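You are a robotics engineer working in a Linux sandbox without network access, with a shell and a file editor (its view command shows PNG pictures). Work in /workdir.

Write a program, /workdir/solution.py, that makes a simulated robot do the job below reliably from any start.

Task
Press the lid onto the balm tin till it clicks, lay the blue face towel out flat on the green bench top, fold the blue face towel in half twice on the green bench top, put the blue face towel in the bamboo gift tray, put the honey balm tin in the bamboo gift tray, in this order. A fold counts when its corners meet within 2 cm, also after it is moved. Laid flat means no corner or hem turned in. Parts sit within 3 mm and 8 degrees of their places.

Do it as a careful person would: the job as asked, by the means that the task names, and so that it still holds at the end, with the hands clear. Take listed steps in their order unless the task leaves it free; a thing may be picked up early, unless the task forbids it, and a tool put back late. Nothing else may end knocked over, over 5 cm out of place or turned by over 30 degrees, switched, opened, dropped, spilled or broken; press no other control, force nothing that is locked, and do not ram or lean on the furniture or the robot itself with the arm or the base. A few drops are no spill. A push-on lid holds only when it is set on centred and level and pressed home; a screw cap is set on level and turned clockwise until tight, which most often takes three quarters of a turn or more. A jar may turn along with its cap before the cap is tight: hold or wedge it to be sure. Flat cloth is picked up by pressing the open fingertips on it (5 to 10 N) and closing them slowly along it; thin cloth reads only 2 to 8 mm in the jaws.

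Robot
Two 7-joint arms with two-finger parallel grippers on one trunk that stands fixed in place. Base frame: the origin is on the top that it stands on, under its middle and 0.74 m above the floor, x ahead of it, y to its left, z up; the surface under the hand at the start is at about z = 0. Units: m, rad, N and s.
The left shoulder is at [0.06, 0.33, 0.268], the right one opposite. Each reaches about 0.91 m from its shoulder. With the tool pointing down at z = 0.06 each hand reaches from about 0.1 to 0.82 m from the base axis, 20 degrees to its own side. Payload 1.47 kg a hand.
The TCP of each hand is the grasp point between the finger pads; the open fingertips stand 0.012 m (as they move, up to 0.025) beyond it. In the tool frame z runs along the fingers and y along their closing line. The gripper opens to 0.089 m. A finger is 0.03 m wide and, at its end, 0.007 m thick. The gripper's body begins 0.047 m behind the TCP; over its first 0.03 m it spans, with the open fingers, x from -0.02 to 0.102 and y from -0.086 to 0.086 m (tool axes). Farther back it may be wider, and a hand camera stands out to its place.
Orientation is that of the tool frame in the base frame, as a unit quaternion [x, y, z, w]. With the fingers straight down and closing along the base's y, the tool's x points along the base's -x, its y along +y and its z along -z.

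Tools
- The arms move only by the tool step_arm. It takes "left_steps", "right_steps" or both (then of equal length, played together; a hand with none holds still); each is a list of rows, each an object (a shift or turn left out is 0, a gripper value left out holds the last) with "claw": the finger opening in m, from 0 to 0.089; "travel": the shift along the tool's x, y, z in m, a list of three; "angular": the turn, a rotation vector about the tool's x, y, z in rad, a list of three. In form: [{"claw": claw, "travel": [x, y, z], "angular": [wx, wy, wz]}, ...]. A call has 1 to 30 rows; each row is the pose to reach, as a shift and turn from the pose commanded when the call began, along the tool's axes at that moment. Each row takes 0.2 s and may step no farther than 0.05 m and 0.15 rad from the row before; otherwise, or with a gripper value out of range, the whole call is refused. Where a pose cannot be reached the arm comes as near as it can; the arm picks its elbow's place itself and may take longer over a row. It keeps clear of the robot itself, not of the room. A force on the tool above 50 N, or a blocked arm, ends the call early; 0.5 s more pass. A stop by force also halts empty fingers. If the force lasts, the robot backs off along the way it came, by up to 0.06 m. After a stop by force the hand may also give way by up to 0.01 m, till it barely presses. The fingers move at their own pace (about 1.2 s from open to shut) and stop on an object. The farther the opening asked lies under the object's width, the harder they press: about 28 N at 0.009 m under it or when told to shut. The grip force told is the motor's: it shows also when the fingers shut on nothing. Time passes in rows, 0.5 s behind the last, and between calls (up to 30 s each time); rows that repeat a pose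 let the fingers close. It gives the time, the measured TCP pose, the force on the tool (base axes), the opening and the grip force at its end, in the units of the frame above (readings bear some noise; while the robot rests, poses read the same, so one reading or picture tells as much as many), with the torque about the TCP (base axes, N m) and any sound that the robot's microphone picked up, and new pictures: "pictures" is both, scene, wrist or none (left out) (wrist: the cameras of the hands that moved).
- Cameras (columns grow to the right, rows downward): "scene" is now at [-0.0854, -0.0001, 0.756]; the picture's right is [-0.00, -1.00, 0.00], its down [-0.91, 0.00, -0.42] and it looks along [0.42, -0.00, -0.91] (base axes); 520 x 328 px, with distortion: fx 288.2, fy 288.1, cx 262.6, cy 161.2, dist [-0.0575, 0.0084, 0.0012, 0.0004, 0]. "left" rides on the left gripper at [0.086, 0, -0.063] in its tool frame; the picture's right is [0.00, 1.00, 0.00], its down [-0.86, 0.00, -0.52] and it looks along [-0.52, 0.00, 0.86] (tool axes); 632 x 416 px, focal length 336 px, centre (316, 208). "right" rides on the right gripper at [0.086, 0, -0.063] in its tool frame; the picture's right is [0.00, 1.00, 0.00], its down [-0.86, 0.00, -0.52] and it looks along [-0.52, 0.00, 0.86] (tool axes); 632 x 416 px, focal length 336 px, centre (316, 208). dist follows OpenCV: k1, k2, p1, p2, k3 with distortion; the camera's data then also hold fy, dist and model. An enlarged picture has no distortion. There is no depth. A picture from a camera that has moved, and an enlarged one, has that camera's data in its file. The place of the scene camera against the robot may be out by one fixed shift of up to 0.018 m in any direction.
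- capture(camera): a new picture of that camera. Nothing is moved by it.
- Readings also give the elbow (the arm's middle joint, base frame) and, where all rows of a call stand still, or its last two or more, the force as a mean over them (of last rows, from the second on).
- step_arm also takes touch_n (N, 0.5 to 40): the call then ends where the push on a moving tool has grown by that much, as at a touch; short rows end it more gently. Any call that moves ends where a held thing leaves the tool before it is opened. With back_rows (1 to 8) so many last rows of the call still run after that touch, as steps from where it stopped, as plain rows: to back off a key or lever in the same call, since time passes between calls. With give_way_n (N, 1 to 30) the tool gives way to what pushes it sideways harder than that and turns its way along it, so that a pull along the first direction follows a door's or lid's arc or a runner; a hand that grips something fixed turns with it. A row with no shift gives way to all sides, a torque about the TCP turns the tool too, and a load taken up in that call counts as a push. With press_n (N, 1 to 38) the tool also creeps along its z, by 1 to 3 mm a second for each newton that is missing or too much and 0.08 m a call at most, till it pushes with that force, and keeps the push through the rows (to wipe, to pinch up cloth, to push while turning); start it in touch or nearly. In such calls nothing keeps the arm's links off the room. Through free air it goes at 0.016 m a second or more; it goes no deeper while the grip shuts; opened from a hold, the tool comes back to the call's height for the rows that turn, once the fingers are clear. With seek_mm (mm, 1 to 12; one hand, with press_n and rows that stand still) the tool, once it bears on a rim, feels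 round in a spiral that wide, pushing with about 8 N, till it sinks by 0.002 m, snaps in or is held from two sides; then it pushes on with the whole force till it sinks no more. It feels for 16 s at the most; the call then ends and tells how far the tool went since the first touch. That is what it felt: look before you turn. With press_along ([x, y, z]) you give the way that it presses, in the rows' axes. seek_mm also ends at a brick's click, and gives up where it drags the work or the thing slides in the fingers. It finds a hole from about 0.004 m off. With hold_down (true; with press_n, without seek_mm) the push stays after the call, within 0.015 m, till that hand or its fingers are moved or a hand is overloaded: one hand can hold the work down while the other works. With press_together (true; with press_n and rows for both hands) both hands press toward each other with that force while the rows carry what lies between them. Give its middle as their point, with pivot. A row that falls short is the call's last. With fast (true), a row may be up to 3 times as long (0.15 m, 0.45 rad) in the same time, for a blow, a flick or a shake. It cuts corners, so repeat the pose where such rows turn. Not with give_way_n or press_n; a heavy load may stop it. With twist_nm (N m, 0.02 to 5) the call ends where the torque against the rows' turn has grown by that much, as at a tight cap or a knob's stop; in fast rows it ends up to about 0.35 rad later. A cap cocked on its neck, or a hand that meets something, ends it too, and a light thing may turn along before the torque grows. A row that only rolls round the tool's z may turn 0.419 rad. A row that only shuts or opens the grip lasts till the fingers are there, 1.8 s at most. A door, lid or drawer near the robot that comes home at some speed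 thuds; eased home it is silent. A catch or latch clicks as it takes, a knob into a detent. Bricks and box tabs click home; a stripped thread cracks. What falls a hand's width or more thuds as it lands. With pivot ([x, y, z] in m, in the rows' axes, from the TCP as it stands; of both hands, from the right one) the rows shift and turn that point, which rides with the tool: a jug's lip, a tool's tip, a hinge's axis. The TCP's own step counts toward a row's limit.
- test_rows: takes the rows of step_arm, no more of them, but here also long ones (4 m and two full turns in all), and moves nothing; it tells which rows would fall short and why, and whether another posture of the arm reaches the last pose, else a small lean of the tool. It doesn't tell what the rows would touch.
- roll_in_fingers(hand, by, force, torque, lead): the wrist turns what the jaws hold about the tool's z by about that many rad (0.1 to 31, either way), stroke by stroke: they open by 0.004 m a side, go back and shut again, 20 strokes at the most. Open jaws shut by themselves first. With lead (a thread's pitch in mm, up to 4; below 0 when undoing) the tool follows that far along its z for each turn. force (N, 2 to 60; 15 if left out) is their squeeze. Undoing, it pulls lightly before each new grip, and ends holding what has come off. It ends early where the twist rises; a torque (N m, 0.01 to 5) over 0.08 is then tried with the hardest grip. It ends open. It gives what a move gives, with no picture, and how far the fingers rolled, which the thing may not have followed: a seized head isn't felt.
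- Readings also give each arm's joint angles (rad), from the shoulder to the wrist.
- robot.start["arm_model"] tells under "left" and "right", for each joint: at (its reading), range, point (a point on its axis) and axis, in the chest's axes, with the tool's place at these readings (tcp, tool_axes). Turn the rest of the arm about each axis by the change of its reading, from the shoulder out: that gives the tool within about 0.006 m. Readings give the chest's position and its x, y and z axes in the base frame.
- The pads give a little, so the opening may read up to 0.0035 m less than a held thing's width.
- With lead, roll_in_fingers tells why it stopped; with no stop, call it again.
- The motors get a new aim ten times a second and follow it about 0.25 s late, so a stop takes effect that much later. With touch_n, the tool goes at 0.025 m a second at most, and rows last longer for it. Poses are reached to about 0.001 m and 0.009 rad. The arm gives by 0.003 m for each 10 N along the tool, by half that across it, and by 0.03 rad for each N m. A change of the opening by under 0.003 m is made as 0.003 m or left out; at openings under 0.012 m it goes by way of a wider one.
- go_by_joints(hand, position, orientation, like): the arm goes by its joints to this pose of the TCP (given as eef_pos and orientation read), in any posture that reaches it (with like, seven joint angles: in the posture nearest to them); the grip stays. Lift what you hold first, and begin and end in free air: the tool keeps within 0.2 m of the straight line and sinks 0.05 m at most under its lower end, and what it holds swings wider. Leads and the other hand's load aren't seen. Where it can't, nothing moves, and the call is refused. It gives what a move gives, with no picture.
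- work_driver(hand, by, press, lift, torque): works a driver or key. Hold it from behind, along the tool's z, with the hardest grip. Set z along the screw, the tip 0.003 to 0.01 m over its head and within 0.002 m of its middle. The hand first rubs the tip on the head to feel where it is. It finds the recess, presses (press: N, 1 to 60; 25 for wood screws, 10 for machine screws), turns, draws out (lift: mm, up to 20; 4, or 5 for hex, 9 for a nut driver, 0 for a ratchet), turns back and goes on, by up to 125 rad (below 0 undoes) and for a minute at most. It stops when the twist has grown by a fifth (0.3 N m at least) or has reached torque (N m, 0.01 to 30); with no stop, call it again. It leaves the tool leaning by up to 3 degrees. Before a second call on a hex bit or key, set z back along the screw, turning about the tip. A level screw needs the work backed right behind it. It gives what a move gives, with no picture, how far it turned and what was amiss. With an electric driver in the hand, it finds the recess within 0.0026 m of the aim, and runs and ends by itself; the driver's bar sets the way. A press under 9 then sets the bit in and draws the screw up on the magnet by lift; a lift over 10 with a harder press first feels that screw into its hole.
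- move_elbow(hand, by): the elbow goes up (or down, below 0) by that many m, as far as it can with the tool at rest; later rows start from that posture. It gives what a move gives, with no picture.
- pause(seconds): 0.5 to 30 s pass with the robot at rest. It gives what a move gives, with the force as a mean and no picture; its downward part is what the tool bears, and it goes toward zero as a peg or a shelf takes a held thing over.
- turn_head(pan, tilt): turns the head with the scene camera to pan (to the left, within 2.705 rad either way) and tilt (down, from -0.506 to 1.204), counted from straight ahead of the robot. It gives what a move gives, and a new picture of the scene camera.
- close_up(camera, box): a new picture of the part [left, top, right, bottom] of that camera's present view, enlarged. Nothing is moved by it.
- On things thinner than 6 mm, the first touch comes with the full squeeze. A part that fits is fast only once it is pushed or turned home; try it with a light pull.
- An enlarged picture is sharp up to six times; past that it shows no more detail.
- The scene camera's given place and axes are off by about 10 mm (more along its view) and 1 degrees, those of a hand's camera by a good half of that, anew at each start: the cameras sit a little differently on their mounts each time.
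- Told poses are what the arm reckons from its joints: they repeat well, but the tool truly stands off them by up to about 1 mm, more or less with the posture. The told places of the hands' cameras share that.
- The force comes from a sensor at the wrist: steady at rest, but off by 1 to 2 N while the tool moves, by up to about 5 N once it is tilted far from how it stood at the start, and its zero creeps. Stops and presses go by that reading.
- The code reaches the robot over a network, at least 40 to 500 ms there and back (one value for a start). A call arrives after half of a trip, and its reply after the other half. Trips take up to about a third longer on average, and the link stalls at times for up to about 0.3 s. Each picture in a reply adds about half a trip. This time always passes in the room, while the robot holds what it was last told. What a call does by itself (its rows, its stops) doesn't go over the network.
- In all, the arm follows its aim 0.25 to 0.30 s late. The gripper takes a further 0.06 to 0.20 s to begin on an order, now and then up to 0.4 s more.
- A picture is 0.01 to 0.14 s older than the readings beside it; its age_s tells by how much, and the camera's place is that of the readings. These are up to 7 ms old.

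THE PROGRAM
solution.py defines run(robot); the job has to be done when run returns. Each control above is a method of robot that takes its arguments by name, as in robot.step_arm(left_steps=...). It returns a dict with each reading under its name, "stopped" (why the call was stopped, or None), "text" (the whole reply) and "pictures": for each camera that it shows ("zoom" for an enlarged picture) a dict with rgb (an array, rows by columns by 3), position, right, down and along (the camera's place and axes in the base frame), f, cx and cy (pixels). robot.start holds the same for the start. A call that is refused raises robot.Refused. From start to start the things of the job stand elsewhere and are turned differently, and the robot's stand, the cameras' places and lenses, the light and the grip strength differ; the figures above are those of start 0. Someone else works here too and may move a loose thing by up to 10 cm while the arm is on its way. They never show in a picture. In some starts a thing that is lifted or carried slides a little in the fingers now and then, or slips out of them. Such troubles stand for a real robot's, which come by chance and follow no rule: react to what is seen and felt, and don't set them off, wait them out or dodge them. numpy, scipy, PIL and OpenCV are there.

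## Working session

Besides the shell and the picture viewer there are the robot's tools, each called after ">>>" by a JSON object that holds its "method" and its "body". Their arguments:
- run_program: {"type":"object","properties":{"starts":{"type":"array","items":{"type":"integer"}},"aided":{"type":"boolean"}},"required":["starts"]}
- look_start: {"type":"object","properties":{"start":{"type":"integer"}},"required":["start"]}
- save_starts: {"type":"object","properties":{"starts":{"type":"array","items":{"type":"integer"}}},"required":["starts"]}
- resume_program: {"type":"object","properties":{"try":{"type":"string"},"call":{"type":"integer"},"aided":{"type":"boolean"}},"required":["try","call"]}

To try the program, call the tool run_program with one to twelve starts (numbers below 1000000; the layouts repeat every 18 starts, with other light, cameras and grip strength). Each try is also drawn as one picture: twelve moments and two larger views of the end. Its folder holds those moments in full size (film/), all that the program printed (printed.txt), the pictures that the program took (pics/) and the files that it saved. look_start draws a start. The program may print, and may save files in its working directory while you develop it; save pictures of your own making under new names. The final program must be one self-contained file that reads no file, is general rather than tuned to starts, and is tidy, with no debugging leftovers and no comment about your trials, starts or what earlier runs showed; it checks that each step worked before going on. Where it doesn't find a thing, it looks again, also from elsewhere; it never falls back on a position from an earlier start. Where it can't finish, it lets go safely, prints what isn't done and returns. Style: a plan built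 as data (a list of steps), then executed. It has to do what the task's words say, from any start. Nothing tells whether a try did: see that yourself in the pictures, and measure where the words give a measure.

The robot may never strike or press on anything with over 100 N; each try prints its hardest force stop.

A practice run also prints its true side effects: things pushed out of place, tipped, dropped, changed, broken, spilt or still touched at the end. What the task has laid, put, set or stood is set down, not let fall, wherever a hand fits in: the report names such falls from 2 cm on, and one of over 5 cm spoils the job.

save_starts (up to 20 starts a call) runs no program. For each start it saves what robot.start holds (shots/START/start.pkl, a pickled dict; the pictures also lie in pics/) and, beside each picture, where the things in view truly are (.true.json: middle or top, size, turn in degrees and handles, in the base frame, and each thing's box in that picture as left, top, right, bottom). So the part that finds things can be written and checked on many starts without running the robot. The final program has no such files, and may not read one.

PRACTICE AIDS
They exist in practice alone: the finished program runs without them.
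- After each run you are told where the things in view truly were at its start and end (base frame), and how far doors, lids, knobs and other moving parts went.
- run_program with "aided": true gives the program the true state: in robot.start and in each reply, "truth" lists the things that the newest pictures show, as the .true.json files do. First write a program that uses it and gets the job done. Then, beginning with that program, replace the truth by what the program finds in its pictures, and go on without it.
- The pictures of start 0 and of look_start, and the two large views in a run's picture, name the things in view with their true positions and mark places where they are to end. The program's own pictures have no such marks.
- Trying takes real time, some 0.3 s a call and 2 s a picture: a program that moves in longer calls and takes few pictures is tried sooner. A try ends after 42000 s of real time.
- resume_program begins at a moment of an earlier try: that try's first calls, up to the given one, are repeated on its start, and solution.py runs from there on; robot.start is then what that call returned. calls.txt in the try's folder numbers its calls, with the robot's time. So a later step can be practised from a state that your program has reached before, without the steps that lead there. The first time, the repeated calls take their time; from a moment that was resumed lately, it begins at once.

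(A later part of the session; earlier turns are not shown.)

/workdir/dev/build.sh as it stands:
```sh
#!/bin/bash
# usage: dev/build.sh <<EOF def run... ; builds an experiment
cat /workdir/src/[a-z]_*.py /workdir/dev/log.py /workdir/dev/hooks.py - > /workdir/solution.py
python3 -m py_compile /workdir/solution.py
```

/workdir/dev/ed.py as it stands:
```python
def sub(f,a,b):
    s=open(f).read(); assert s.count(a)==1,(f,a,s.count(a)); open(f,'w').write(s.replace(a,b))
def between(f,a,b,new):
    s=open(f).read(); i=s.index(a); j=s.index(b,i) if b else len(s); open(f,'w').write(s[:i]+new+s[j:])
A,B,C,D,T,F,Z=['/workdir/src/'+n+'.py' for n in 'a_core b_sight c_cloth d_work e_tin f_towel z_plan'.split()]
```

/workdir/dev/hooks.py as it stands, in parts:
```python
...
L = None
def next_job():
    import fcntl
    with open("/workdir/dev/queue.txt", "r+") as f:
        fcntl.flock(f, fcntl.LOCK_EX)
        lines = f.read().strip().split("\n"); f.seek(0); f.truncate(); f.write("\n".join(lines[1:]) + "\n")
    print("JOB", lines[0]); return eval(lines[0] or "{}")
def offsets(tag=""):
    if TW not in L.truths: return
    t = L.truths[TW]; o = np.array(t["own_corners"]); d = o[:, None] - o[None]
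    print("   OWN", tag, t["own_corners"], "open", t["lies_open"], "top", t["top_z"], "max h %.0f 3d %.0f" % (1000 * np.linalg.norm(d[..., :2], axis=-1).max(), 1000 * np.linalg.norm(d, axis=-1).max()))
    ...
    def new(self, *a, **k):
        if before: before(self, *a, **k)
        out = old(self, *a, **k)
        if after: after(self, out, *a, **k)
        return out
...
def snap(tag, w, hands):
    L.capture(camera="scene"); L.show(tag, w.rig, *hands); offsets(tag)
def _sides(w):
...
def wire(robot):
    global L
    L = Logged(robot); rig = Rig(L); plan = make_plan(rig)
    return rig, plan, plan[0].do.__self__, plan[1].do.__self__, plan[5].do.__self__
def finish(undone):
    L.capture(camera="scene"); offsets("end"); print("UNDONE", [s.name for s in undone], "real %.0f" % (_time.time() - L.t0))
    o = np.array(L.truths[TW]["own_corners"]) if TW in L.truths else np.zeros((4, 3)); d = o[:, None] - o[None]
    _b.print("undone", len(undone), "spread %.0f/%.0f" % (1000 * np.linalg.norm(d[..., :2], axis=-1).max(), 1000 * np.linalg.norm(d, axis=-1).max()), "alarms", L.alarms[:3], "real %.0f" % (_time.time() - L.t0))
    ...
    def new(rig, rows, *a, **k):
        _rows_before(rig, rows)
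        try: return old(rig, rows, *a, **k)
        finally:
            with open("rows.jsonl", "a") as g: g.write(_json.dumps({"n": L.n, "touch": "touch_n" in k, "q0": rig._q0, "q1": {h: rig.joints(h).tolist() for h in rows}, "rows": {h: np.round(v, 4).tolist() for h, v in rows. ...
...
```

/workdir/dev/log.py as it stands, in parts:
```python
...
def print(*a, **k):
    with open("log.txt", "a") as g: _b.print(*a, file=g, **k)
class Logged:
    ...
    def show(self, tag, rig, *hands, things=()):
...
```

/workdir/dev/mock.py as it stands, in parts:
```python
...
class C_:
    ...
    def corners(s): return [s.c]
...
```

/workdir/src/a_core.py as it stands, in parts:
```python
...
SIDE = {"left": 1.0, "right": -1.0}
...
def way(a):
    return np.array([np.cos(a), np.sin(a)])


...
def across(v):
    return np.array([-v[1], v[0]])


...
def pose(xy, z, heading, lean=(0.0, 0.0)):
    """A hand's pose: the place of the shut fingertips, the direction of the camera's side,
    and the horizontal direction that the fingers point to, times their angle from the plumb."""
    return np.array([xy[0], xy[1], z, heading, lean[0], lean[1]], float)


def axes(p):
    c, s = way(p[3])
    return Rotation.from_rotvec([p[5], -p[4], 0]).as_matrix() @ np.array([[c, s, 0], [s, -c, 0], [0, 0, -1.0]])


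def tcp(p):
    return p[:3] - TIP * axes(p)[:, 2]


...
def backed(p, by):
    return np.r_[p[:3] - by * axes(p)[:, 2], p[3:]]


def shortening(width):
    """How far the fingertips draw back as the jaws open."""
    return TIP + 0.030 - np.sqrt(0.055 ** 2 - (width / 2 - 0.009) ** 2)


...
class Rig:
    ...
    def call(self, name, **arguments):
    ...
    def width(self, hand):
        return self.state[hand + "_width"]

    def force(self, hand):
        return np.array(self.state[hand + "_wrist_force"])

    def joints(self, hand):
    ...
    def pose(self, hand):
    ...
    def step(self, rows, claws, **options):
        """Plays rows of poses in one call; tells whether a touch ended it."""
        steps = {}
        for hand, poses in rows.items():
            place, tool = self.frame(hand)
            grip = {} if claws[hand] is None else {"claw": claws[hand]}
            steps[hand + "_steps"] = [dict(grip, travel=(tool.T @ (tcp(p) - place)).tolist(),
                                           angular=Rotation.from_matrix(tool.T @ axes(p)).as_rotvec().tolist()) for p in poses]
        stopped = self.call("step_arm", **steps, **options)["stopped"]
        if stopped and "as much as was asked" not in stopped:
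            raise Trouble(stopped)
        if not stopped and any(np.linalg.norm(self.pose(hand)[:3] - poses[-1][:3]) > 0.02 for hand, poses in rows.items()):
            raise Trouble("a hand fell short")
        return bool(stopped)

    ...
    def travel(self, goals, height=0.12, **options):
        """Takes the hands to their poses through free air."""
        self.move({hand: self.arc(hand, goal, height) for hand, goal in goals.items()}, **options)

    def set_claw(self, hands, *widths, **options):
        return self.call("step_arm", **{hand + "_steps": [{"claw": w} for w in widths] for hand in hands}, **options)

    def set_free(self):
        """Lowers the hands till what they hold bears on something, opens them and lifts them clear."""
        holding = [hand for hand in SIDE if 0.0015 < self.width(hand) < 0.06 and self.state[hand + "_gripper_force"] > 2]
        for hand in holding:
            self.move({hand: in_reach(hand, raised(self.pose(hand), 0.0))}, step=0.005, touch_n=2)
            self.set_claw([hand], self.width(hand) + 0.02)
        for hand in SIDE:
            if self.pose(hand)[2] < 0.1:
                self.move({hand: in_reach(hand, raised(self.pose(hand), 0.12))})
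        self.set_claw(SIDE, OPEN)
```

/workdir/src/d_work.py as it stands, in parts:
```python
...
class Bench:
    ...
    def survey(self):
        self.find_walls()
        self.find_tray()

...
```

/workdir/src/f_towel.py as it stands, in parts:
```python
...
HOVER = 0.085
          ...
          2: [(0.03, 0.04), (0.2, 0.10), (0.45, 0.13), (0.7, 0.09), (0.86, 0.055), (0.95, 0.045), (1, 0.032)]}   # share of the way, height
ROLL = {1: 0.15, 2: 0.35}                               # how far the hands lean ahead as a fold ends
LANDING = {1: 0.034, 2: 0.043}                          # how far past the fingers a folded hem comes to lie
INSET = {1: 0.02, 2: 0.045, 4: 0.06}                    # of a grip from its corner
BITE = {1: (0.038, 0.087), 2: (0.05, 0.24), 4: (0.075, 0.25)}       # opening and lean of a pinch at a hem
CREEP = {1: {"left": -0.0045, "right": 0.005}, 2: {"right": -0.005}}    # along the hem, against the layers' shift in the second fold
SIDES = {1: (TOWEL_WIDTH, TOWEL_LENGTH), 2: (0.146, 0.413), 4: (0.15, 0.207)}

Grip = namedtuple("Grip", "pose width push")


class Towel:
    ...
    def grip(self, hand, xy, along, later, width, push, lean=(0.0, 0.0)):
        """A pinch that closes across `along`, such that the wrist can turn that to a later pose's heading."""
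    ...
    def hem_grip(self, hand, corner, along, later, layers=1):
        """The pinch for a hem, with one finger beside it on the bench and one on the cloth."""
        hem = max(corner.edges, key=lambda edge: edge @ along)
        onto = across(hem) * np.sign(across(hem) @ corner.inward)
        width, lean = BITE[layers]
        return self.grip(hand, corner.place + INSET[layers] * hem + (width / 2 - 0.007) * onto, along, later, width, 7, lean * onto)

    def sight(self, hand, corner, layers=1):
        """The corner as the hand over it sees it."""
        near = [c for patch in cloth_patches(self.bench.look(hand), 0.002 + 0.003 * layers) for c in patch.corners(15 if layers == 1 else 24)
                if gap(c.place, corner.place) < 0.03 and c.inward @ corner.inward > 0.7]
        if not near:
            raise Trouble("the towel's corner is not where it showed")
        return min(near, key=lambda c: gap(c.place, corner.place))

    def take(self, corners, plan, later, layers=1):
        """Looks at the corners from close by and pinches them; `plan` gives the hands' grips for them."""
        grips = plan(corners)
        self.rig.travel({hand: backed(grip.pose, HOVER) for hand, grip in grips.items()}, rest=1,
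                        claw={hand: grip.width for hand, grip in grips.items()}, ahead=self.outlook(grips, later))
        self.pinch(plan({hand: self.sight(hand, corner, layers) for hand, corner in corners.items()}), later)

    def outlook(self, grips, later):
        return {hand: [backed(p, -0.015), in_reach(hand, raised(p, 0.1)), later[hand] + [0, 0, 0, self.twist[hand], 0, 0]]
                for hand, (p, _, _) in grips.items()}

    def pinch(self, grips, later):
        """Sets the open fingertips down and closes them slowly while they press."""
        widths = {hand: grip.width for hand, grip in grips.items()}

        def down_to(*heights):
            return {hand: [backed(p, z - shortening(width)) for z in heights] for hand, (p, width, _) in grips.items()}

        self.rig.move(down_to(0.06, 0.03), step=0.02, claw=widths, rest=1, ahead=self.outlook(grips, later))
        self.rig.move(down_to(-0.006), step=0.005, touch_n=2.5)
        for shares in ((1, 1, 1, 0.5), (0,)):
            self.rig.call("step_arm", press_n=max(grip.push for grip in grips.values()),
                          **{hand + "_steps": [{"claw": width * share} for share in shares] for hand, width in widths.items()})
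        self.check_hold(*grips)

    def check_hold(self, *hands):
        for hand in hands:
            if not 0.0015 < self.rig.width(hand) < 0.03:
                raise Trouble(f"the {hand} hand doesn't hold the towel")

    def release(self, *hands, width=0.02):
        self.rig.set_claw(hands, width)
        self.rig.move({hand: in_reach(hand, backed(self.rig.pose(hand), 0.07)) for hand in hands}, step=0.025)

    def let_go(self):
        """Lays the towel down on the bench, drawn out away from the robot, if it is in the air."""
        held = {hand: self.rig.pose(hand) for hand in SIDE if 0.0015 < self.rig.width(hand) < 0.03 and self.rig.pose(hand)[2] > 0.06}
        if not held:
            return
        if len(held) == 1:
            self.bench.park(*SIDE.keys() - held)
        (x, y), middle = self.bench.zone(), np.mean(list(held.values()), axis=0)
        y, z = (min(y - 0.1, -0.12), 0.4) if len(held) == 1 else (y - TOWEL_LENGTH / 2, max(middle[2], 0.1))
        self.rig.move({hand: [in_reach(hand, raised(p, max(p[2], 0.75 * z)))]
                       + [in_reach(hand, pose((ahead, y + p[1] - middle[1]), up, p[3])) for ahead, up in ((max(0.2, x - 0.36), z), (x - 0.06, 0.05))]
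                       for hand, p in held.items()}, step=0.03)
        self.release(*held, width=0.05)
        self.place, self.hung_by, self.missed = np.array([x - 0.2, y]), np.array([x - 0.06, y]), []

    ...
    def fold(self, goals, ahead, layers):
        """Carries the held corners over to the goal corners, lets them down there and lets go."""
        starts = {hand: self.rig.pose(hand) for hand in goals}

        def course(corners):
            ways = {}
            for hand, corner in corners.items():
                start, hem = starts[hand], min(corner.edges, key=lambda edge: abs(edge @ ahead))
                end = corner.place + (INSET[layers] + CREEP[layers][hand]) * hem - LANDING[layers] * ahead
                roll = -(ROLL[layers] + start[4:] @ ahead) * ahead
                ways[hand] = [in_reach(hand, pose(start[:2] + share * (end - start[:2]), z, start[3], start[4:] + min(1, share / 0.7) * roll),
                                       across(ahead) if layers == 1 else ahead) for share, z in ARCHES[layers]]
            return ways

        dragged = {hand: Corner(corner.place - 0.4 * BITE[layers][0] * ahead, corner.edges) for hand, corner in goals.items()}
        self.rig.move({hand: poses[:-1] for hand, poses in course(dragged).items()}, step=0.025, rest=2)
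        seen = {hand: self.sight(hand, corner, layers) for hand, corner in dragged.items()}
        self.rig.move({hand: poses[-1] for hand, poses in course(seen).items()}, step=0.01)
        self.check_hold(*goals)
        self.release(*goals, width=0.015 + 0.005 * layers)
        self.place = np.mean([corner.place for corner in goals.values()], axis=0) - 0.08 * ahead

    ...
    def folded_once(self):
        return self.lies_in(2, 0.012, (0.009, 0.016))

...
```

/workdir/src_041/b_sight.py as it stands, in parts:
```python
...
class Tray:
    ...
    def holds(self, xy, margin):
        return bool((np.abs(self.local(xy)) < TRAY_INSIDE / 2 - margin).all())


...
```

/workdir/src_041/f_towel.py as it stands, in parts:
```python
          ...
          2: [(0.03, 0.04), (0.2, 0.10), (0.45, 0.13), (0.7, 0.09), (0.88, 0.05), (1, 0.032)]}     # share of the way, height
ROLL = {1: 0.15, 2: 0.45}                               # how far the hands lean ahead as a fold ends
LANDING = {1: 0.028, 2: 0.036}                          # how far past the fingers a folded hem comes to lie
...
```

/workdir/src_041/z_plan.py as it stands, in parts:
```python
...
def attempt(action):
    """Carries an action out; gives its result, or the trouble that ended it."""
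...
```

```bash
cd /workdir && python3 dev/bite.py runs/041* runs/042* 2>&1 | cut -c1-220 | head -60; nproc; free -g
```

```text
041_start54 w  6.8 g 11 z  5 in 29 dragB  2 A  2 biteC 31 D 25 | w  6.5 g 10 moved B -11 | land C -56 D  48 | minus bite C -86 D  23
041_start55 w  7.5 g 14 z  5 in 18 dragB 15 A 15 biteC 33 D 26 | w  7.3 g 13 moved B -3 | land C  32 D  42 | minus bite C  -0 D  16
041_start57 w  6.4 g 21 z  5 in  9 dragB 14 A 14 biteC 23 D 16 | w  5.6 g 18 moved B  0 | land C  28 D  36 | minus bite C   5 D  21
041_start58 w 11.7 g 28 z  5 in 17 dragB 12 A 13 biteC 29 D 24 | w 11.7 g 27 moved B -4 | land C  37 D  48 | minus bite C   7 D  23
041_start62 w  7.3 g 20 z  6 in 17 dragB 16 A 16 biteC 33 D 25 | w  6.8 g 18 moved B  0 | land C  33 D  42 | minus bite C  -0 D  17
042_start72 w  6.1 g 14 z  6 in 19 dragB  5 A  7 biteC 24 D 17 | w  3.2 g 25 moved B  0 | land C  -1 D  27 | minus bite C -25 D  10
042_start74 w  9.7 g 27 z  5 in 20 dragB  6 A  6 biteC 26 D 23 | w  9.4 g 26 moved B -6 | land C  29 D  39 | minus bite C   3 D  16
042_start75 w  4.8 g 28 z  5 in 20 dragB  4 A  6 biteC 24 D 17 | w  4.4 g 28 moved B  0 | land C  14 D  29 | minus bite C -10 D  12
042_start75 w  5.6 g 18 z  6 in 19 dragB  4 A  5 biteC 23 D 16 | w  4.0 g 27 moved B  0 | land C   4 D  26 | minus bite C -20 D   9
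042_start76 w 10.1 g 26 z  5 in 23 dragB  6 A  6 biteC 29 D 25 | w 10.3 g 28 moved B -3 | land C  26 D  37 | minus bite C  -3 D  12
042_start77 w  6.4 g 17 z  5 in 22 dragB  7 A  7 biteC 29 D 21 | w  3.2 g 28 moved B -1 | land C   7 D  28 | minus bite C -22 D   6
042_start77 w  7.6 g  7 z  5 in 19 dragB  6 A  7 biteC 25 D 20 | w  3.7 g 29 moved B -1 | land C   1 D  23 | minus bite C -24 D   3
042_start80 w  7.2 g  9 z  5 in 17 dragB  2 A  1 biteC 19 D 13 | w  5.2 g  4 moved B -1 | land C   1 D  19 | minus bite C -18 D   6
042_start81 w 12.4 g 25 z  5 in 18 dragB  8 A  9 biteC 26 D 24 | w 12.4 g 25 moved B -11 | land C  25 D  35 | minus bite C  -0 D  12
042_start81 w  4.9 g 28 z  5 in 19 dragB  3 A  5 biteC 22 D 14 | w  4.3 g 28 moved B -2 | land C  10 D  23 | minus bite C -12 D   9
042_start84 w 11.2 g 26 z  5 in 18 dragB  6 A  6 biteC 24 D 26 | w 11.5 g 28 moved B  0 | land C  -0 D  30 | minus bite C -24 D   4
042_start84 w 10.4 g 28 z  5 in 20 dragB  6 A  5 biteC 26 D 24 | w 11.2 g 28 moved B -8 | land C  24 D  36 | minus bite C  -2 D  12
042_start85 w  5.8 g 19 z  5 in 22 dragB  8 A  7 biteC 30 D 22 | w  3.5 g 28 moved B  0 | land C   6 D  27 | minus bite C -23 D   6
042_start87 w  6.4 g 17 z  5 in 20 dragB  6 A  6 biteC 25 D 27 | w  4.8 g 28 moved B -0 | land C   3 D  34 | minus bite C -23 D   8
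2
               total        used        free      shared  buff/cache   available
Mem:               3           0           3           0           0           3
Swap:              0           0           0
```

```bash
cd /workdir && cat > dev/packs.py <<'EOF'
import sys,re,os,numpy as np
np.set_printoptions(precision=0,suppress=True,linewidth=220)
for run in sys.argv[1:]:
    f=run+'/log.txt'
    if not os.path.exists(f): continue
    order=None; stage=''; last=None
    for l in open(f):
        if not l.startswith((' ','[')): stage=l.strip()
        m=re.search(r'\| l \[(.*?)\].*?w=([\d.]+) g=([\d.]+)',l)
        if m: P=np.array([float(x) for x in m[1].split()])*1000; w=float(m[2])*1000; g=float(m[3])
        if 'lies_in' in l: verdict='True' in l
        m=re.match(r'\s+OWN (\w+) (\[\[.*\]\])',l)
        if not m: continue
        tag,o=m[1],np.array(eval(m[2]))*1000
        if tag=='lies1' and verdict:
            c=o.mean(0); order=np.argsort([-(np.arctan2(p[1]-c[1],p[0]-c[0])) for p in o])
        if order is None: continue
        A,B,C,D=o[order]
        f3=lambda R:' '.join('%s(%3.0f %3.0f %2.0f)'%(n,*(p-R)) for n,p in zip('BADC',(B,A,D,C)))
        if tag=='lies4': last=f3(np.r_[B[:2],0]); B0=B
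        if stage=='put the towel in the tray':
            if tag=='pinched': print(run[5:],'before  ',last); print('     pinched w%4.1f g%2.0f'%(w,g),f3(P[:3]),'in %.0f'%(B0[1]-P[1]))
            if tag=='releasing': print('     release w%4.1f g%2.0f'%(w,g),f3(P[:3])); R=P
            if tag=='packed': print('     packed           ',f3(np.r_[B[:2],0]),'B past fingers %.0f'%(B[1]-R[1]))
EOF
python3 dev/packs.py runs/03[4-9]* runs/04* | head -90; grep -h "UNDONE" runs/041*/log.txt runs/042*/log.txt | sed -E 's/UNDONE .*\] //' | tr '\n' ' '
```

```text
041_start54 before   B(  0   0  4) A(  7   4  9) D(  3   6 17) C(-64 -100 24)
     pinched w 8.8 g21 B( 42   3  9) A( 42  22 13) D( 39  15 33) C(-10 -68 16) in 16
     release w 7.3 g18 B( 48   5 -5) A( 41  20 12) D( 40  12 33) C( -7 -77  5)
     packed            B(  0   0  8) A(  0  29  8) D( -5  30 14) C(-60 -81 29) B past fingers 4
041_start55 before   B(  0   0  3) A(  6   5 11) D(  1  10 18) C( -7   0 24)
     pinched w16.0 g26 B( 48  19  0) A( 51  28 11) D( 44  32 17) C( 41   8 50) in 27
     release w14.0 g21 B( 50   8  1) A( 53  15 10) D( 51  18 16) C( 41  -1 50)
     packed            B(  0   0  8) A(  5  13  9) D(  2  15 15) C( -5   9 28) B past fingers 32
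041_start57 before   B(  0   0  3) A(  3   4 13) D(  6   5 20) C( -7  -3 22)
     pinched w17.6 g27 B( 48  21 -7) A( 48  23  7) D( 54  19 21) C( 40   8 28) in 14
     release w16.8 g24 B( 51  11 -15) A( 46  29  3) D( 54  22 22) C( 41  10 29)
     packed            B(  0   0  8) A(  0  23 13) D(  3  25 20) C( -7  16 24) B past fingers 12
041_start58 before   B(  0   0  3) A(  6   5 10) D( -3  12 14) C(-12   1 23)
     pinched w 9.1 g28 B( 39  22 -8) A( 48  25  3) D( 40  22 21) C( 35   4 22) in 11
     release w 7.3 g23 B( 49   7 -13) A( 53  11 -3) D( 44  14 20) C( 36  -4 22)
     packed            B(  0   0  8) A(  4   4 14) D( -3  19 17) C(-11  11 26) B past fingers 6
041_start62 before   B(  0   0  3) A(  4   7 10) D( -5  12 12) C(-12   2 21)
     pinched w15.6 g26 B( 41  25  2) A( 46  30 12) D( 38  30 16) C( 35   9 50) in 26
     release w14.0 g21 B( 44  20  0) A( 49  25 11) D( 41  26 14) C( 37   9 46)
     packed            B(  0   0  8) A(  1  14  8) D( -5  14 14) C(-13  10 27) B past fingers 41
042_start74 before   B(  0   0  5) A( -4   2 10) D( -1  -7 17) C(  6 -17 22)
     pinched w14.8 g26 B( 44  29  2) A( 40  30  6) D( 49   5 45) C( 51  -9 45) in 32
     release w13.3 g22 B( 49  21 -1) A( 44  23  3) D( 49   0 43) C( 48 -12 47)
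     packed            B(  0   0  8) A( -8  17  9) D( -3   4 19) C(  4  -2 25) B past fingers 34
042_start76 before   B(  0   0  5) A( -2   1 10) D(  1  -6 15) C(  6 -17 19)
     pinched w14.9 g27 B( 48  28  3) A( 45  29  8) D( 55  16 39) C( 56   4 46) in 32
     release w13.2 g23 B( 53  15  0) A( 50  18  5) D( 55   1 42) C( 55 -15 45)
     packed            B(  0   0  8) A( -6  14 11) D(  0   4 18) C(  6  -4 23) B past fingers 33
real 686 real 809 real 1003 real 1234 real 885 real 1000 real 995 real 1305 real 1195 real 1073 real 573 real 1203 real 1821 real 976 real 2053 real 1131 real 2191 real 2152 real 1868 real 847 real 2567 real 2090 real 681 real 2728 
```

```bash
cd /workdir && grep -H "lies_in 2 True" runs/041*/log.txt runs/042*/log.txt | sed -E 's/ quad.*//' | head -30; sed -n 1,5p runs/041_start55/calls.txt; wc -l runs/041_start55/calls.txt; grep -n "fold the towel in half again" -B3 -A22 runs/041_start55/log.txt | cut -c1-200
```

```text
runs/041_start54/log.txt:[73] t=163.4 real=487 lies_in 2 True
runs/041_start55/log.txt:[91] t=194.9 real=601 lies_in 2 True
runs/041_start56/log.txt:[72] t=170.1 real=541 lies_in 2 True
runs/041_start57/log.txt:[144] t=325.4 real=1073 lies_in 2 True
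runs/041_start58/log.txt:[103] t=219.0 real=715 lies_in 2 True
runs/041_start62/log.txt:[131] t=345.2 real=1113 lies_in 2 True
runs/041_start63/log.txt:[97] t=215.0 real=659 lies_in 2 True
runs/042_start72/log.txt:[221] t=468.1 real=1479 lies_in 2 True
runs/042_start74/log.txt:[124] t=257.3 real=712 lies_in 2 True
runs/042_start75/log.txt:[164] t=329.5 real=949 lies_in 2 True
runs/042_start75/log.txt:[281] t=545.3 real=1645 lies_in 2 True
runs/042_start76/log.txt:[174] t=330.6 real=883 lies_in 2 True
runs/042_start77/log.txt:[154] t=336.2 real=877 lies_in 2 True
runs/042_start77/log.txt:[260] t=556.4 real=1590 lies_in 2 True
runs/042_start80/log.txt:[272] t=614.7 real=2059 lies_in 2 True
runs/042_start81/log.txt:[133] t=282.8 real=734 lies_in 2 True
runs/042_start81/log.txt:[217] t=467.4 real=1417 lies_in 2 True
runs/042_start84/log.txt:[183] t=354.9 real=1134 lies_in 2 True
runs/042_start84/log.txt:[367] t=725.7 real=2361 lies_in 2 True
runs/042_start85/log.txt:[141] t=299.1 real=858 lies_in 2 True
runs/042_start87/log.txt:[148] t=343.6 real=938 lies_in 2 True
1 2.2 s go_by_joints
2 4.6 s step_arm
3 4.6 s capture
4 9.4 s step_arm
5 15.4 s step_arm
124 runs/041_start55/calls.txt
71-   OWN releasing [[0.541, 0.09, 0.027], [0.571, 0.083, 0.003], [0.58, -0.335, 0.008], [0.556, -0.327, 0.036]] open 0.5 top 0.038 max h 427 3d 427
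72-[91] t=194.9 real=601 lies_in 2 True quad [ 0.434  0.083  0.581  0.09   0.59  -0.33   0.444 -0.337] sides [0.148 0.42  0.147 0.419] stray 0.0040 spread 0.512
73-   OWN lies2 [[0.576, 0.089, 0.016], [0.571, 0.083, 0.003], [0.58, -0.335, 0.005], [0.588, -0.328, 0.01]] open 0.52 top 0.022 max h 424 3d 424
74:fold the towel in half again
75-   sight right [ 0.59 -0.33] -> [ 0.59  -0.335] [ 91. 178.]
76-[93] t=199.6 real=605  | r [ 0.545 -0.331  0.084  0.042 -0.009  0.15 ] F[-0.2, 0.4, -0.2] w=0.0432 g=0.1
77-   OWN sight [[0.576, 0.089, 0.016], [0.571, 0.083, 0.003], [0.58, -0.335, 0.005], [0.588, -0.328, 0.01]] open 0.52 top 0.022 max h 424 3d 424
78-   grips {'right': ([0.546, -0.32, 0.0, 0.046, 0.004, 0.153], 0.043)}
79-[98] t=211.1 real=655 pinched | r [ 0.548 -0.318  0.005  0.05   0.012  0.159] F[-0.2, 2.5, 6.7] w=0.0075 g=13.7
80-   OWN pinched [[0.58, 0.074, 0.016], [0.576, 0.068, 0.003], [0.576, -0.33, 0.003], [0.586, -0.324, 0.036]] open 0.49 top 0.036 max h 404 3d 404
81-   sight right [0.582 0.075] -> [0.58  0.076] [-178.  -85.]
82-[100] t=216.1 real=680  | r [ 0.537 -0.007  0.045  0.049  0.025 -0.45 ] F[0.1, -0.4, 0.6] w=0.0073 g=12.8
83-   OWN sight [[0.58, 0.074, 0.016], [0.576, 0.069, 0.003], [0.566, -0.017, 0.05], [0.576, 0.009, 0.071]] open 0.27 top 0.071 max h 92 3d 99
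84-[102] t=217.8 real=688 releasing | r [ 0.536  0.038  0.032  0.051  0.024 -0.45 ] F[0.3, -0.3, 0.5] w=0.0073 g=13.1
85-   OWN releasing [[0.58, 0.076, 0.014], [0.576, 0.071, 0.003], [0.565, 0.027, 0.038], [0.576, 0.054, 0.058]] open 0.26 top 0.059 max h 51 3d 58
86-[106] t=223.7 real=702 lies_in 4 True quad [ 0.437  0.067  0.585  0.081  0.589 -0.13   0.444 -0.134] sides [0.149 0.211 0.145 0.201] stray 0.0047 spread 0.250
87-   OWN lies4 [[0.581, 0.076, 0.011], [0.575, 0.071, 0.003], [0.568, 0.071, 0.024], [0.576, 0.081, 0.018]] open 0.26 top 0.04 max h 14 3d 22
88-put the towel in the tray
89-   [107] go_by_joints  []
90-   sight left [0.585 0.081] -> [0.581 0.082] [-175.  -88.]
91-[112] t=235.9 real=712  | l [ 0.526  0.067  0.082  0.097  0.022 -0.246] F[-0.1, 0.6, 0.2] w=0.0747 g=0.1
92-   OWN sight [[0.581, 0.076, 0.011], [0.575, 0.071, 0.003], [0.568, 0.071, 0.024], [0.576, 0.081, 0.018]] open 0.26 top 0.04 max h 14 3d 22
93-   grips {'left': ([0.524, 0.046, 0.0, 0.092, 0.022, -0.249], 0.075)}
94-[117] t=243.7 real=749 pinched | l [ 0.526  0.044  0.01   0.089  0.038 -0.263] F[0.3, -2.2, 10.4] w=0.016 g=25.8
95-   OWN pinched [[0.577, 0.072, 0.021], [0.574, 0.063, 0.01], [0.567, 0.052, 0.06], [0.57, 0.076, 0.027]] open 0.23 top 0.06 max h 24 3d 52
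96-[119] t=248.4 real=789 releasing | l [ 0.492  0.389  0.023 -0.113 -0.029 -0.256] F[-0.1, -0.7, 1.5] w=0.014 g=21.4
```

```bash
cd /workdir && cp -r src src_043 && python3 - <<'EOF'
exec(open('dev/ed.py').read())
sub(A,'''            grip = {} if claws[hand] is None else {"claw": claws[hand]}
            steps[hand + "_steps"] = [dict(grip, travel=(tool.T @ (tcp(p) - place)).tolist(),
                                           angular=Rotation.from_matrix(tool.T @ axes(p)).as_rotvec().tolist()) for p in poses]
''','''            steps[hand + "_steps"] = [dict({} if claw is None else {"claw": float(claw)}, travel=(tool.T @ (tcp(p) - place)).tolist(),
                                           angular=Rotation.from_matrix(tool.T @ axes(p)).as_rotvec().tolist())
                                      for p, claw in zip(poses, np.broadcast_to(claws[hand], len(poses)))]
''')
sub(F,'''    def take(self, corners, plan, later, layers=1):
        """Looks at the corners from close by and pinches them; `plan` gives the hands' grips for them."""
        grips = plan(corners)
        self.rig.travel({hand: backed(grip.pose, HOVER) for hand, grip in grips.items()}, rest=1,
                        claw={hand: grip.width for hand, grip in grips.items()}, ahead=self.outlook(grips, later))
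        self.pinch(plan({hand: self.sight(hand, corner, layers) for hand, corner in corners.items()}), later)
''','''    def take(self, corners, plan, later, layers=1):
        """Looks at the corners from close by and pinches them; `plan` gives the hands' grips for them."""
        grips = plan(corners)
        self.rig.travel({hand: backed(grip.pose, HOVER) for hand, grip in grips.items()}, rest=1,
                        claw={hand: grip.width for hand, grip in grips.items()}, ahead=self.outlook(grips, later))
        self.pinch(plan({hand: self.sight(hand, corner, layers) for hand, corner in corners.items()}), later, layers)
''')
sub(F,'''    def pinch(self, grips, later):''','''    def pinch(self, grips, later, layers=1):''')
sub(F,'''        for shares in ((1, 1, 1, 0.5), (0,)):
            self.rig.call("step_arm", press_n=max(grip.push for grip in grips.values()),
                          **{hand + "_steps": [{"claw": width * share} for share in shares] for hand, width in widths.items()})
        self.check_hold(*grips)
''','''        push = max(grip.push for grip in grips.values())
        if layers == 1 or not SWEEP[layers]:
            self.rig.call("step_arm", press_n=push, **{hand + "_steps": [{"claw": width}] * 3 + [{"claw": width / 2}] for hand, width in widths.items()})
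        else:
            sweeps = {hand: sweep(self.rig.pose(hand), width, *SWEEP[layers]) for hand, width in widths.items()}
            self.rig.step(*({hand: both[i] for hand, both in sweeps.items()} for i in (0, 1)), press_n=push)
        self.rig.set_claw(grips, 0, press_n=push)
        self.check_hold(*grips)
''')
sub(F,'''Grip = namedtuple("Grip", "pose width push")
''','''SWEEP = {2: (0.02, 0.3), 4: (0.034, 0.32)}
MARGIN = {1: 0.007, 2: 0.008, 4: 0.008}

Grip = namedtuple("Grip", "pose width push")


def sweep(start, width, least, most):
    """The poses and openings of a leaning hand that shuts on the end of a pile. The finger on the pile stays
    where it is, so that the layers don't slide on each other; the other one sweeps along the bench."""
    line = across(way(start[3]))
    onto, lean = line * np.sign(line @ start[4:]), abs(line @ start[4:])

    def inner_tip(p, opening):
        return backed(p, shortening(opening))[:3] + opening / 2 * axes(p)[:, 1] * np.sign(axes(p)[:2, 1] @ onto)

    openings = np.r_[width, width, np.linspace(width, least, round((width - least) / 0.005) + 1)]
    poses = [start + np.r_[0, 0, 0, 0, (min(most, lean * (width + 0.007) / (opening + 0.007)) - lean) * onto] for opening in openings]
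    return [p + np.r_[inner_tip(start, width) - inner_tip(p, opening), 0, 0, 0] for p, opening in zip(poses, openings)], openings
''')
sub(F,'''(width / 2 - 0.007) * onto''','''(width / 2 - MARGIN[layers]) * onto''')
sub(F,'''2: (0.05, 0.24), 4: (0.075, 0.25)}''','''2: (0.046, 0.14), 4: (0.075, 0.19)}''')
sub(F,'''LANDING = {1: 0.034, 2: 0.043}''','''LANDING = {1: 0.034, 2: 0.036}''')
sub(F,'''ROLL = {1: 0.15, 2: 0.35} ''','''ROLL = {1: 0.15, 2: 0.45} ''')
sub(F,'''corner.place - 0.4 * BITE[layers][0] * ahead''','''corner.place - 0.4 * BITE[layers][0] * (layers == 1) * ahead''')
sub(F,'''2: {"right": -0.005}}''','''2: {"right": -0.003}}''')
EOF
cat > dev/fold2_run.py <<'EOF'
def run(robot):
    r, plan, b, t, w = wire(robot)
    for k, v in next_job().items():
        globals()[k].update(v)
    b.survey()
    print("fold the towel in half")
    if w.folded_once():
        for s in plan[7:9]:
            print(s.name)
            if isinstance(attempt(s.do), Trouble): break
            holds(s)
    finish([])
EOF
python3 - <<'EOF'
import re
src=''.join(open(f).read() for f in sorted(__import__('glob').glob('/workdir/src/[a-z]_*.py')))
exec(src)
np.set_printoptions(precision=4,suppress=True,linewidth=200)
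ps,ws=sweep(pose((0.5,-0.3),0.001,0.04,(0,0.14)),0.046,0.02,0.3)
for p,w in zip(ps,ws):
    t=backed(p,shortening(w))[:3]; y=axes(p)[:,1]*np.sign(axes(p)[1,1])
    print(p,round(w,4),'inner',t+w/2*y,'outer back',t-(w/2+.007)*y)
ps,ws=sweep(pose((0.5,0.05),0.001,0.04,(0,-0.19)),0.075,0.034,0.32)
for p,w in zip(ps,ws):
    t=backed(p,shortening(w))[:3]; y=-axes(p)[:,1]*np.sign(axes(p)[1,1])
    print(p,round(w,4),'inner',t+w/2*y,'outer back',t-(w/2+.007)*y)
EOF
grep -n "def pinch" -B2 -A22 src/f_towel.py; grep -n '"pinch"' dev/hooks.py
```

```text
[ 0.5   -0.3    0.001  0.04   0.     0.14 ] 0.046 inner [ 0.4991 -0.2774  0.0055] outer back [ 0.5012 -0.3299 -0.0019]
[ 0.5   -0.3    0.001  0.04   0.     0.14 ] 0.046 inner [ 0.4991 -0.2774  0.0055] outer back [ 0.5012 -0.3299 -0.0019]
[ 0.5   -0.3    0.001  0.04   0.     0.14 ] 0.046 inner [ 0.4991 -0.2774  0.0055] outer back [ 0.5012 -0.3299 -0.0019]
[ 0.4999 -0.2975  0.0017  0.04   -0.0006  0.1552] 0.0408 inner [ 0.4991 -0.2774  0.0055] outer back [ 0.501  -0.3246 -0.0019]
[ 0.4998 -0.2949  0.0022  0.04   -0.0014  0.1741] 0.0356 inner [ 0.4991 -0.2774  0.0055] outer back [ 0.5008 -0.3193 -0.0019]
[ 0.4997 -0.2923  0.0027  0.04   -0.0023  0.1983] 0.0304 inner [ 0.4991 -0.2774  0.0055] outer back [ 0.5006 -0.3141 -0.0019]
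[ 0.4996 -0.2898  0.003   0.04   -0.0036  0.2303] 0.0252 inner [ 0.4991 -0.2774  0.0055] outer back [ 0.5004 -0.3088 -0.0018]
[ 0.4995 -0.2872  0.0033  0.04   -0.0054  0.2746] 0.02 inner [ 0.4991 -0.2774  0.0055] outer back [ 0.5001 -0.3034 -0.0018]
[ 0.5    0.05   0.001  0.04   0.    -0.19 ] 0.075 inner [0.5015 0.0146 0.0154] outer back [ 0.4982  0.0951 -0.0001]
[ 0.5    0.05   0.001  0.04   0.    -0.19 ] 0.075 inner [0.5015 0.0146 0.0154] outer back [ 0.4982  0.0951 -0.0001]
[ 0.5    0.05   0.001  0.04   0.    -0.19 ] 0.075 inner [0.5015 0.0146 0.0154] outer back [ 0.4982  0.0951 -0.0001]
[ 0.5001  0.0476  0.0025  0.04    0.0005 -0.2026] 0.0699 inner [0.5015 0.0146 0.0154] outer back [ 0.4984  0.0899 -0.0001]
[ 0.5002  0.0452  0.0038  0.04    0.0011 -0.2171] 0.0648 inner [0.5015 0.0146 0.0154] outer back [ 0.4986  0.0846 -0.    ]
[ 0.5003  0.0428  0.005   0.04    0.0018 -0.2338] 0.0596 inner [0.5015 0.0146 0.0154] outer back [ 0.4988  0.0794 -0.    ]
[ 0.5004  0.0403  0.006   0.04    0.0025 -0.2532] 0.0545 inner [0.5015 0.0146 0.0154] outer back [0.4991 0.0741 0.    ]
[ 0.5005  0.0379  0.007   0.04    0.0035 -0.2762] 0.0494 inner [0.5015 0.0146 0.0154] outer back [0.4993 0.0688 0.    ]
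[ 0.5006  0.0354  0.0077  0.04    0.0046 -0.3038] 0.0442 inner [0.5015 0.0146 0.0154] outer back [0.4995 0.0635 0.0001]
[ 0.5007  0.033   0.0088  0.04    0.0052 -0.32  ] 0.0391 inner [0.5015 0.0146 0.0154] outer back [0.4997 0.0584 0.0009]
[ 0.5008  0.0307  0.01    0.04    0.0052 -0.32  ] 0.034 inner [0.5015 0.0146 0.0154] outer back [0.4999 0.0535 0.0025]
123-                for hand, (p, _, _) in grips.items()}
124-
125:    def pinch(self, grips, later, layers=1):
126-        """Sets the open fingertips down and closes them slowly while they press."""
127-        widths = {hand: grip.width for hand, grip in grips.items()}
128-
129-        def down_to(*heights):
130-            return {hand: [backed(p, z - shortening(width)) for z in heights] for hand, (p, width, _) in grips.items()}
131-
132-        self.rig.move(down_to(0.06, 0.03), step=0.02, claw=widths, rest=1, ahead=self.outlook(grips, later))
133-        self.rig.move(down_to(-0.006), step=0.005, touch_n=2.5)
134-        push = max(grip.push for grip in grips.values())
135-        if layers == 1 or not SWEEP[layers]:
136-            self.rig.call("step_arm", press_n=push, **{hand + "_steps": [{"claw": width}] * 3 + [{"claw": width / 2}] for hand, width in widths.items()})
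137-        else:
138-            sweeps = {hand: sweep(self.rig.pose(hand), width, *SWEEP[layers]) for hand, width in widths.items()}
139-            self.rig.step(*({hand: both[i] for hand, both in sweeps.items()} for i in (0, 1)), press_n=push)
140-        self.rig.set_claw(grips, 0, press_n=push)
141-        self.check_hold(*grips)
142-
143-    def check_hold(self, *hands):
144-        for hand in hands:
145-            if not 0.0015 < self.rig.width(hand) < 0.03:
146-                raise Trouble(f"the {hand} hand doesn't hold the towel")
147-
28:hook(Towel, "pinch", before=lambda w, g, *a: print("   grips", {h: (np.round(v[0], 3).tolist(), v[1]) for h, v in g.items()}), after=lambda w, o, g, *a: snap("pinched", w, g))
```

```bash
cd /workdir && python3 - <<'EOF'
exec(open('dev/ed.py').read())
sub(F,'''            if not 0.0015 < self.rig.width(hand) < 0.03:
                raise''','''            if not self.rig.holds(hand):
                raise''')
sub(F,'''if 0.0015 < self.rig.width(hand) < 0.03 and self.rig.pose(hand)[2] > 0.06}''','''if self.rig.holds(hand) and self.rig.pose(hand)[2] > 0.06}''')
sub(A,'''    def force(self, hand):
        return np.array(self.state[hand + "_wrist_force"])
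''','''    def holds(self, hand):
        return 0.0015 < self.width(hand) < 0.06 and self.state[hand + "_gripper_force"] > 2
''')
sub(A,'''        holding = [hand for hand in SIDE if 0.0015 < self.width(hand) < 0.06 and self.state[hand + "_gripper_force"] > 2]
        for hand in holding:''','''        for hand in list(filter(self.holds, SIDE)):''')
sub(F,'''    def release(self, *hands, width=0.02):
        self.rig.set_claw(hands, width)''','''    def release(self, *hands, width=0.02):
        self.rig.set_claw(hands, max(width, *(self.rig.width(hand) + 0.012 for hand in hands)))''')
sub('dev/hooks.py','''    L.capture(camera="scene"); L.show(tag, w.rig, *hands); offsets(tag)''','''    if len(hands) == 1 and globals().get("SNAP"): L.capture(camera=list(hands)[0])
    L.capture(camera="scene"); L.show(tag, w.rig, *hands); offsets(tag)''')
EOF
grep -n "\.force(" src/*.py; grep -ho "g=[0-9.]*" runs/042*/log.txt | sort | uniq -c | sort -k2 -t= -n | head -20; grep -h "pinched\|releasing" runs/04[12]*/log.txt | grep -o "w=[0-9.]* g=[0-9.]*" | awk -F'[= ]' '$4<6' | head -20
```

```text
     66 g=0.0
     88 g=0.1
     10 g=0.2
      1 g=2.6
      1 g=2.8
      1 g=3.2
      1 g=3.3
      1 g=3.5
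      3 g=3.7
      1 g=4.0
      2 g=4.1
      2 g=4.2
      1 g=4.3
      2 g=4.5
      1 g=4.6
      1 g=5.1
      1 g=5.3
      1 g=5.4
      1 g=5.5
      2 g=5.6
w=0.0073 g=5.9
w=0.0067 g=5.5
w=0.006 g=5.6
w=0.0056 g=5.4
w=0.0065 g=4.5
w=0.0065 g=5.3
w=0.0065 g=3.9
w=0.006 g=5.1
w=0.004 g=4.5
w=0.006 g=4.8
w=0.0059 g=5.9
w=0.0059 g=4.9
w=0.0043 g=5.0
w=0.0037 g=3.0
w=0.0068 g=3.2
w=0.0065 g=3.3
w=0.0061 g=4.8
w=0.0064 g=5.7
w=0.0064 g=5.6
w=0.007 g=4.1
```

```bash
cd /workdir && sed -i 's/self.state\[hand + "_gripper_force"\] > 2/self.state[hand + "_gripper_force"] > 1/' src/a_core.py && (echo "SNAP = True"; cat dev/fold2_run.py) | dev/build.sh && echo 'dict()' > dev/queue.txt && sed -n 88,93p runs/041_start55/calls.txt
```

```text
88 185.5 s step_arm
89 190.1 s step_arm
90 194.9 s step_arm
91 195.0 s capture
92 199.6 s step_arm
93 199.6 s capture
```

>>> {"method": "resume_program", "body": {"try": "041_start55", "call": 91, "aided": true}}

```text
start 55: the program ran to its end; ended at 274 s after 51 calls; force stops 0; side effects: none; picture: runs/044_start55/film.png
truly, at the start (base frame, m): balm tin lid middle [0.097, 0.176, 0.006], turned -11.0 degrees; blue face towel middle [0.435, -0.24, 0.02], its own corners [[0.42, -0.137, 0.019], [0.509, -0.172, 0.003], [0.487, -0.183, 0.029], [0.297, -0.32, 0.003]], 26% lying open; green bench top top [0.314, 0.005, 0.0], turned -90.0 degrees; bamboo gift tray inside top [0.475, 0.335, 0.005], turned -9.0 degrees; honey balm tin middle [0.286, 0.235, 0.022], turned 45.0 degrees; bamboo gift tray middle [0.475, 0.335, 0.014], turned -9.0 degrees; balm board middle [0.257, 0.3, 0.005], turned -90.0 degrees
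truly, at the end (base frame, m): balm tin lid middle [0.097, 0.176, 0.006], turned -11.0 degrees; blue face towel middle [0.466, 0.335, 0.017], its own corners [[0.549, 0.428, 0.011], [0.543, 0.417, 0.008], [0.542, 0.426, 0.027], [0.549, 0.431, 0.016]], 26% lying open; green bench top top [0.314, 0.005, 0.0], turned -90.0 degrees; bamboo gift tray inside top [0.475, 0.335, 0.005], turned -9.0 degrees; honey balm tin middle [0.286, 0.235, 0.022], turned 45.0 degrees; bamboo gift tray middle [0.475, 0.335, 0.014], turned -9.0 degrees; balm board middle [0.257, 0.3, 0.005], turned -90.0 degrees
undone 0 spread 15/21 alarms [] real 167
```

```bash
cd /workdir && cut -c1-210 runs/044_start55/log.txt | tail -32; ls runs/044_start55/pics | grep png
```

```text
   [5] go_by_joints  []
   walls [ 0.69  -0.586] tray [0.472 0.34 ] [0.215 0.339] -9.769493103027344 zone [0.58  0.083]
fold the towel in half
[15] t=220.2 real=19 lies_in 2 True quad [ 0.434  0.083  0.582  0.091  0.591 -0.329  0.444 -0.337] sides [0.148 0.42  0.147 0.42 ] stray 0.0038 spread 0.513
   OWN lies2 [[0.576, 0.089, 0.016], [0.571, 0.083, 0.003], [0.58, -0.335, 0.005], [0.588, -0.328, 0.01]] open 0.52 top 0.022 max h 424 3d 424
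fold the towel in half again
   sight right [ 0.591 -0.329] -> [ 0.591 -0.336] [ 92. 179.]
[17] t=224.8 real=22  | r [ 0.545 -0.329  0.083  0.046 -0.007  0.142] F[-0.2, 0.1, -0.3] w=0.046 g=0.0
   OWN sight [[0.576, 0.089, 0.016], [0.571, 0.083, 0.003], [0.58, -0.335, 0.005], [0.588, -0.328, 0.01]] open 0.52 top 0.022 max h 424 3d 424
   grips {'right': ([0.546, -0.32, 0.0, 0.051, 0.003, 0.14], 0.046)}
[23] t=232.4 real=43 pinched | r [ 0.548 -0.306  0.004  0.048  0.004  0.267] F[-0.8, 1.4, 7.5] w=0.0075 g=19.0
   OWN pinched [[0.577, 0.084, 0.016], [0.573, 0.079, 0.003], [0.576, -0.319, 0.003], [0.585, -0.318, 0.033]] open 0.49 top 0.033 max h 403 3d 403
   sight right [0.582 0.091] -> [0.577 0.086] [-177.  -84.]
[25] t=237.8 real=65  | r [ 0.539  0.034  0.039  0.049  0.017 -0.454] F[0.3, -0.4, 0.6] w=0.0067 g=16.9
   OWN sight [[0.577, 0.085, 0.015], [0.573, 0.08, 0.003], [0.567, 0.024, 0.046], [0.577, 0.049, 0.067]] open 0.26 top 0.067 max h 62 3d 71
[28] t=239.0 real=70 releasing | r [ 0.536  0.048  0.033  0.047  0.017 -0.456] F[0.3, -0.7, 0.5] w=0.0067 g=17.6
   OWN releasing [[0.577, 0.087, 0.014], [0.572, 0.081, 0.003], [0.564, 0.037, 0.039], [0.575, 0.063, 0.06]] open 0.26 top 0.06 max h 52 3d 60
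[32] t=245.3 real=79 lies_in 4 True quad [ 0.435  0.077  0.582  0.092  0.589 -0.119  0.442 -0.124] sides [0.148 0.211 0.147 0.201] stray 0.0041 spread 0.251
   OWN lies4 [[0.577, 0.087, 0.011], [0.572, 0.081, 0.003], [0.569, 0.082, 0.024], [0.576, 0.092, 0.018]] open 0.26 top 0.038 max h 12 3d 21
put the towel in the tray
   sight left [0.582 0.092] -> [0.578 0.093] [-175.  -88.]
[37] t=255.6 real=86  | l [ 0.524  0.072  0.084  0.104  0.018 -0.186] F[0.0, 0.2, 0.3] w=0.0747 g=0.1
   OWN sight [[0.577, 0.087, 0.011], [0.572, 0.081, 0.003], [0.569, 0.082, 0.024], [0.576, 0.092, 0.018]] open 0.26 top 0.038 max h 12 3d 21
   grips {'left': ([0.521, 0.058, 0.0, 0.105, 0.017, -0.189], 0.075)}
[43] t=263.7 real=119 pinched | l [ 0.526  0.036  0.01   0.101  0.038 -0.316] F[1.0, 0.1, 9.8] w=0.0147 g=26.8
   OWN pinched [[0.576, 0.067, 0.018], [0.573, 0.061, 0.009], [0.572, 0.044, 0.06], [0.573, 0.072, 0.024]] open 0.23 top 0.06 max h 28 3d 54
[46] t=268.6 real=152 releasing | l [ 0.489  0.387  0.021 -0.095 -0.037 -0.316] F[0.0, -0.9, 2.3] w=0.0135 g=23.4
   OWN releasing [[0.543, 0.405, 0.027], [0.539, 0.401, 0.019], [0.533, 0.385, 0.071], [0.543, 0.408, 0.034]] open 0.23 top 0.071 max h 25 3d 55
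[50] t=273.7 real=166 packed True
   OWN packed [[0.549, 0.428, 0.011], [0.543, 0.417, 0.008], [0.542, 0.426, 0.027], [0.549, 0.431, 0.016]] open 0.26 top 0.037 max h 15 3d 21
   OWN end [[0.549, 0.428, 0.011], [0.543, 0.417, 0.008], [0.542, 0.426, 0.027], [0.549, 0.431, 0.016]] open 0.26 top 0.037 max h 15 3d 21
UNDONE [] real 167
117_right.png
125_right.png
128_left.png
132_right.png
134_right.png
136_right.png
142_right.png
143_scene.png
145_right.png
147_right.png
148_scene.png
152_right.png
155_left.png
158_left.png
163_left.png
164_scene.png
166_left.png
167_scene.png
171_left.png
172_scene.png
```

```bash
cd /workdir && cat dev/tile.py; cd runs/044_start55/pics && python3 -c "
from PIL import Image
ims=[Image.open(f) for f in ['142_right.png','147_right.png','152_right.png','158_left.png','163_left.png','166_left.png']]
W=Image.new('RGB',(632*3,416*2))
for i,m in enumerate(ims): W.paste(m,(632*(i%3),416*(i//3)))
W.save('/workdir/v/a.png')"
```

```text
#!/usr/bin/env python3
"""tile.py out cols files..."""
import sys, cv2, numpy as np, os
out, cols = sys.argv[1], int(sys.argv[2])
W = int(os.environ.get("W", 632)); H = int(W * 416 / 632)
ims = []
for f in sys.argv[3:]:
    im = cv2.imread(f)
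    s = min(W / im.shape[1], H / im.shape[0])
    im = cv2.resize(im, None, fx=s, fy=s, interpolation=cv2.INTER_AREA if s < 1 else cv2.INTER_CUBIC)
    c = np.zeros((H, W, 3), np.uint8); c[:im.shape[0], :im.shape[1]] = im[:H, :W]
    parts = f.split("/")
    cv2.putText(c, (parts[1][:16] + " " if len(parts) > 2 else "") + os.path.basename(f)[:-4], (4, 14), 0, 0.45, (0, 0, 255), 1)
    ims.append(c)
while len(ims) % cols: ims.append(np.zeros((H, W, 3), np.uint8))
cv2.imwrite(out, np.vstack([np.hstack(ims[i:i + cols]) for i in range(0, len(ims), cols)]))
```

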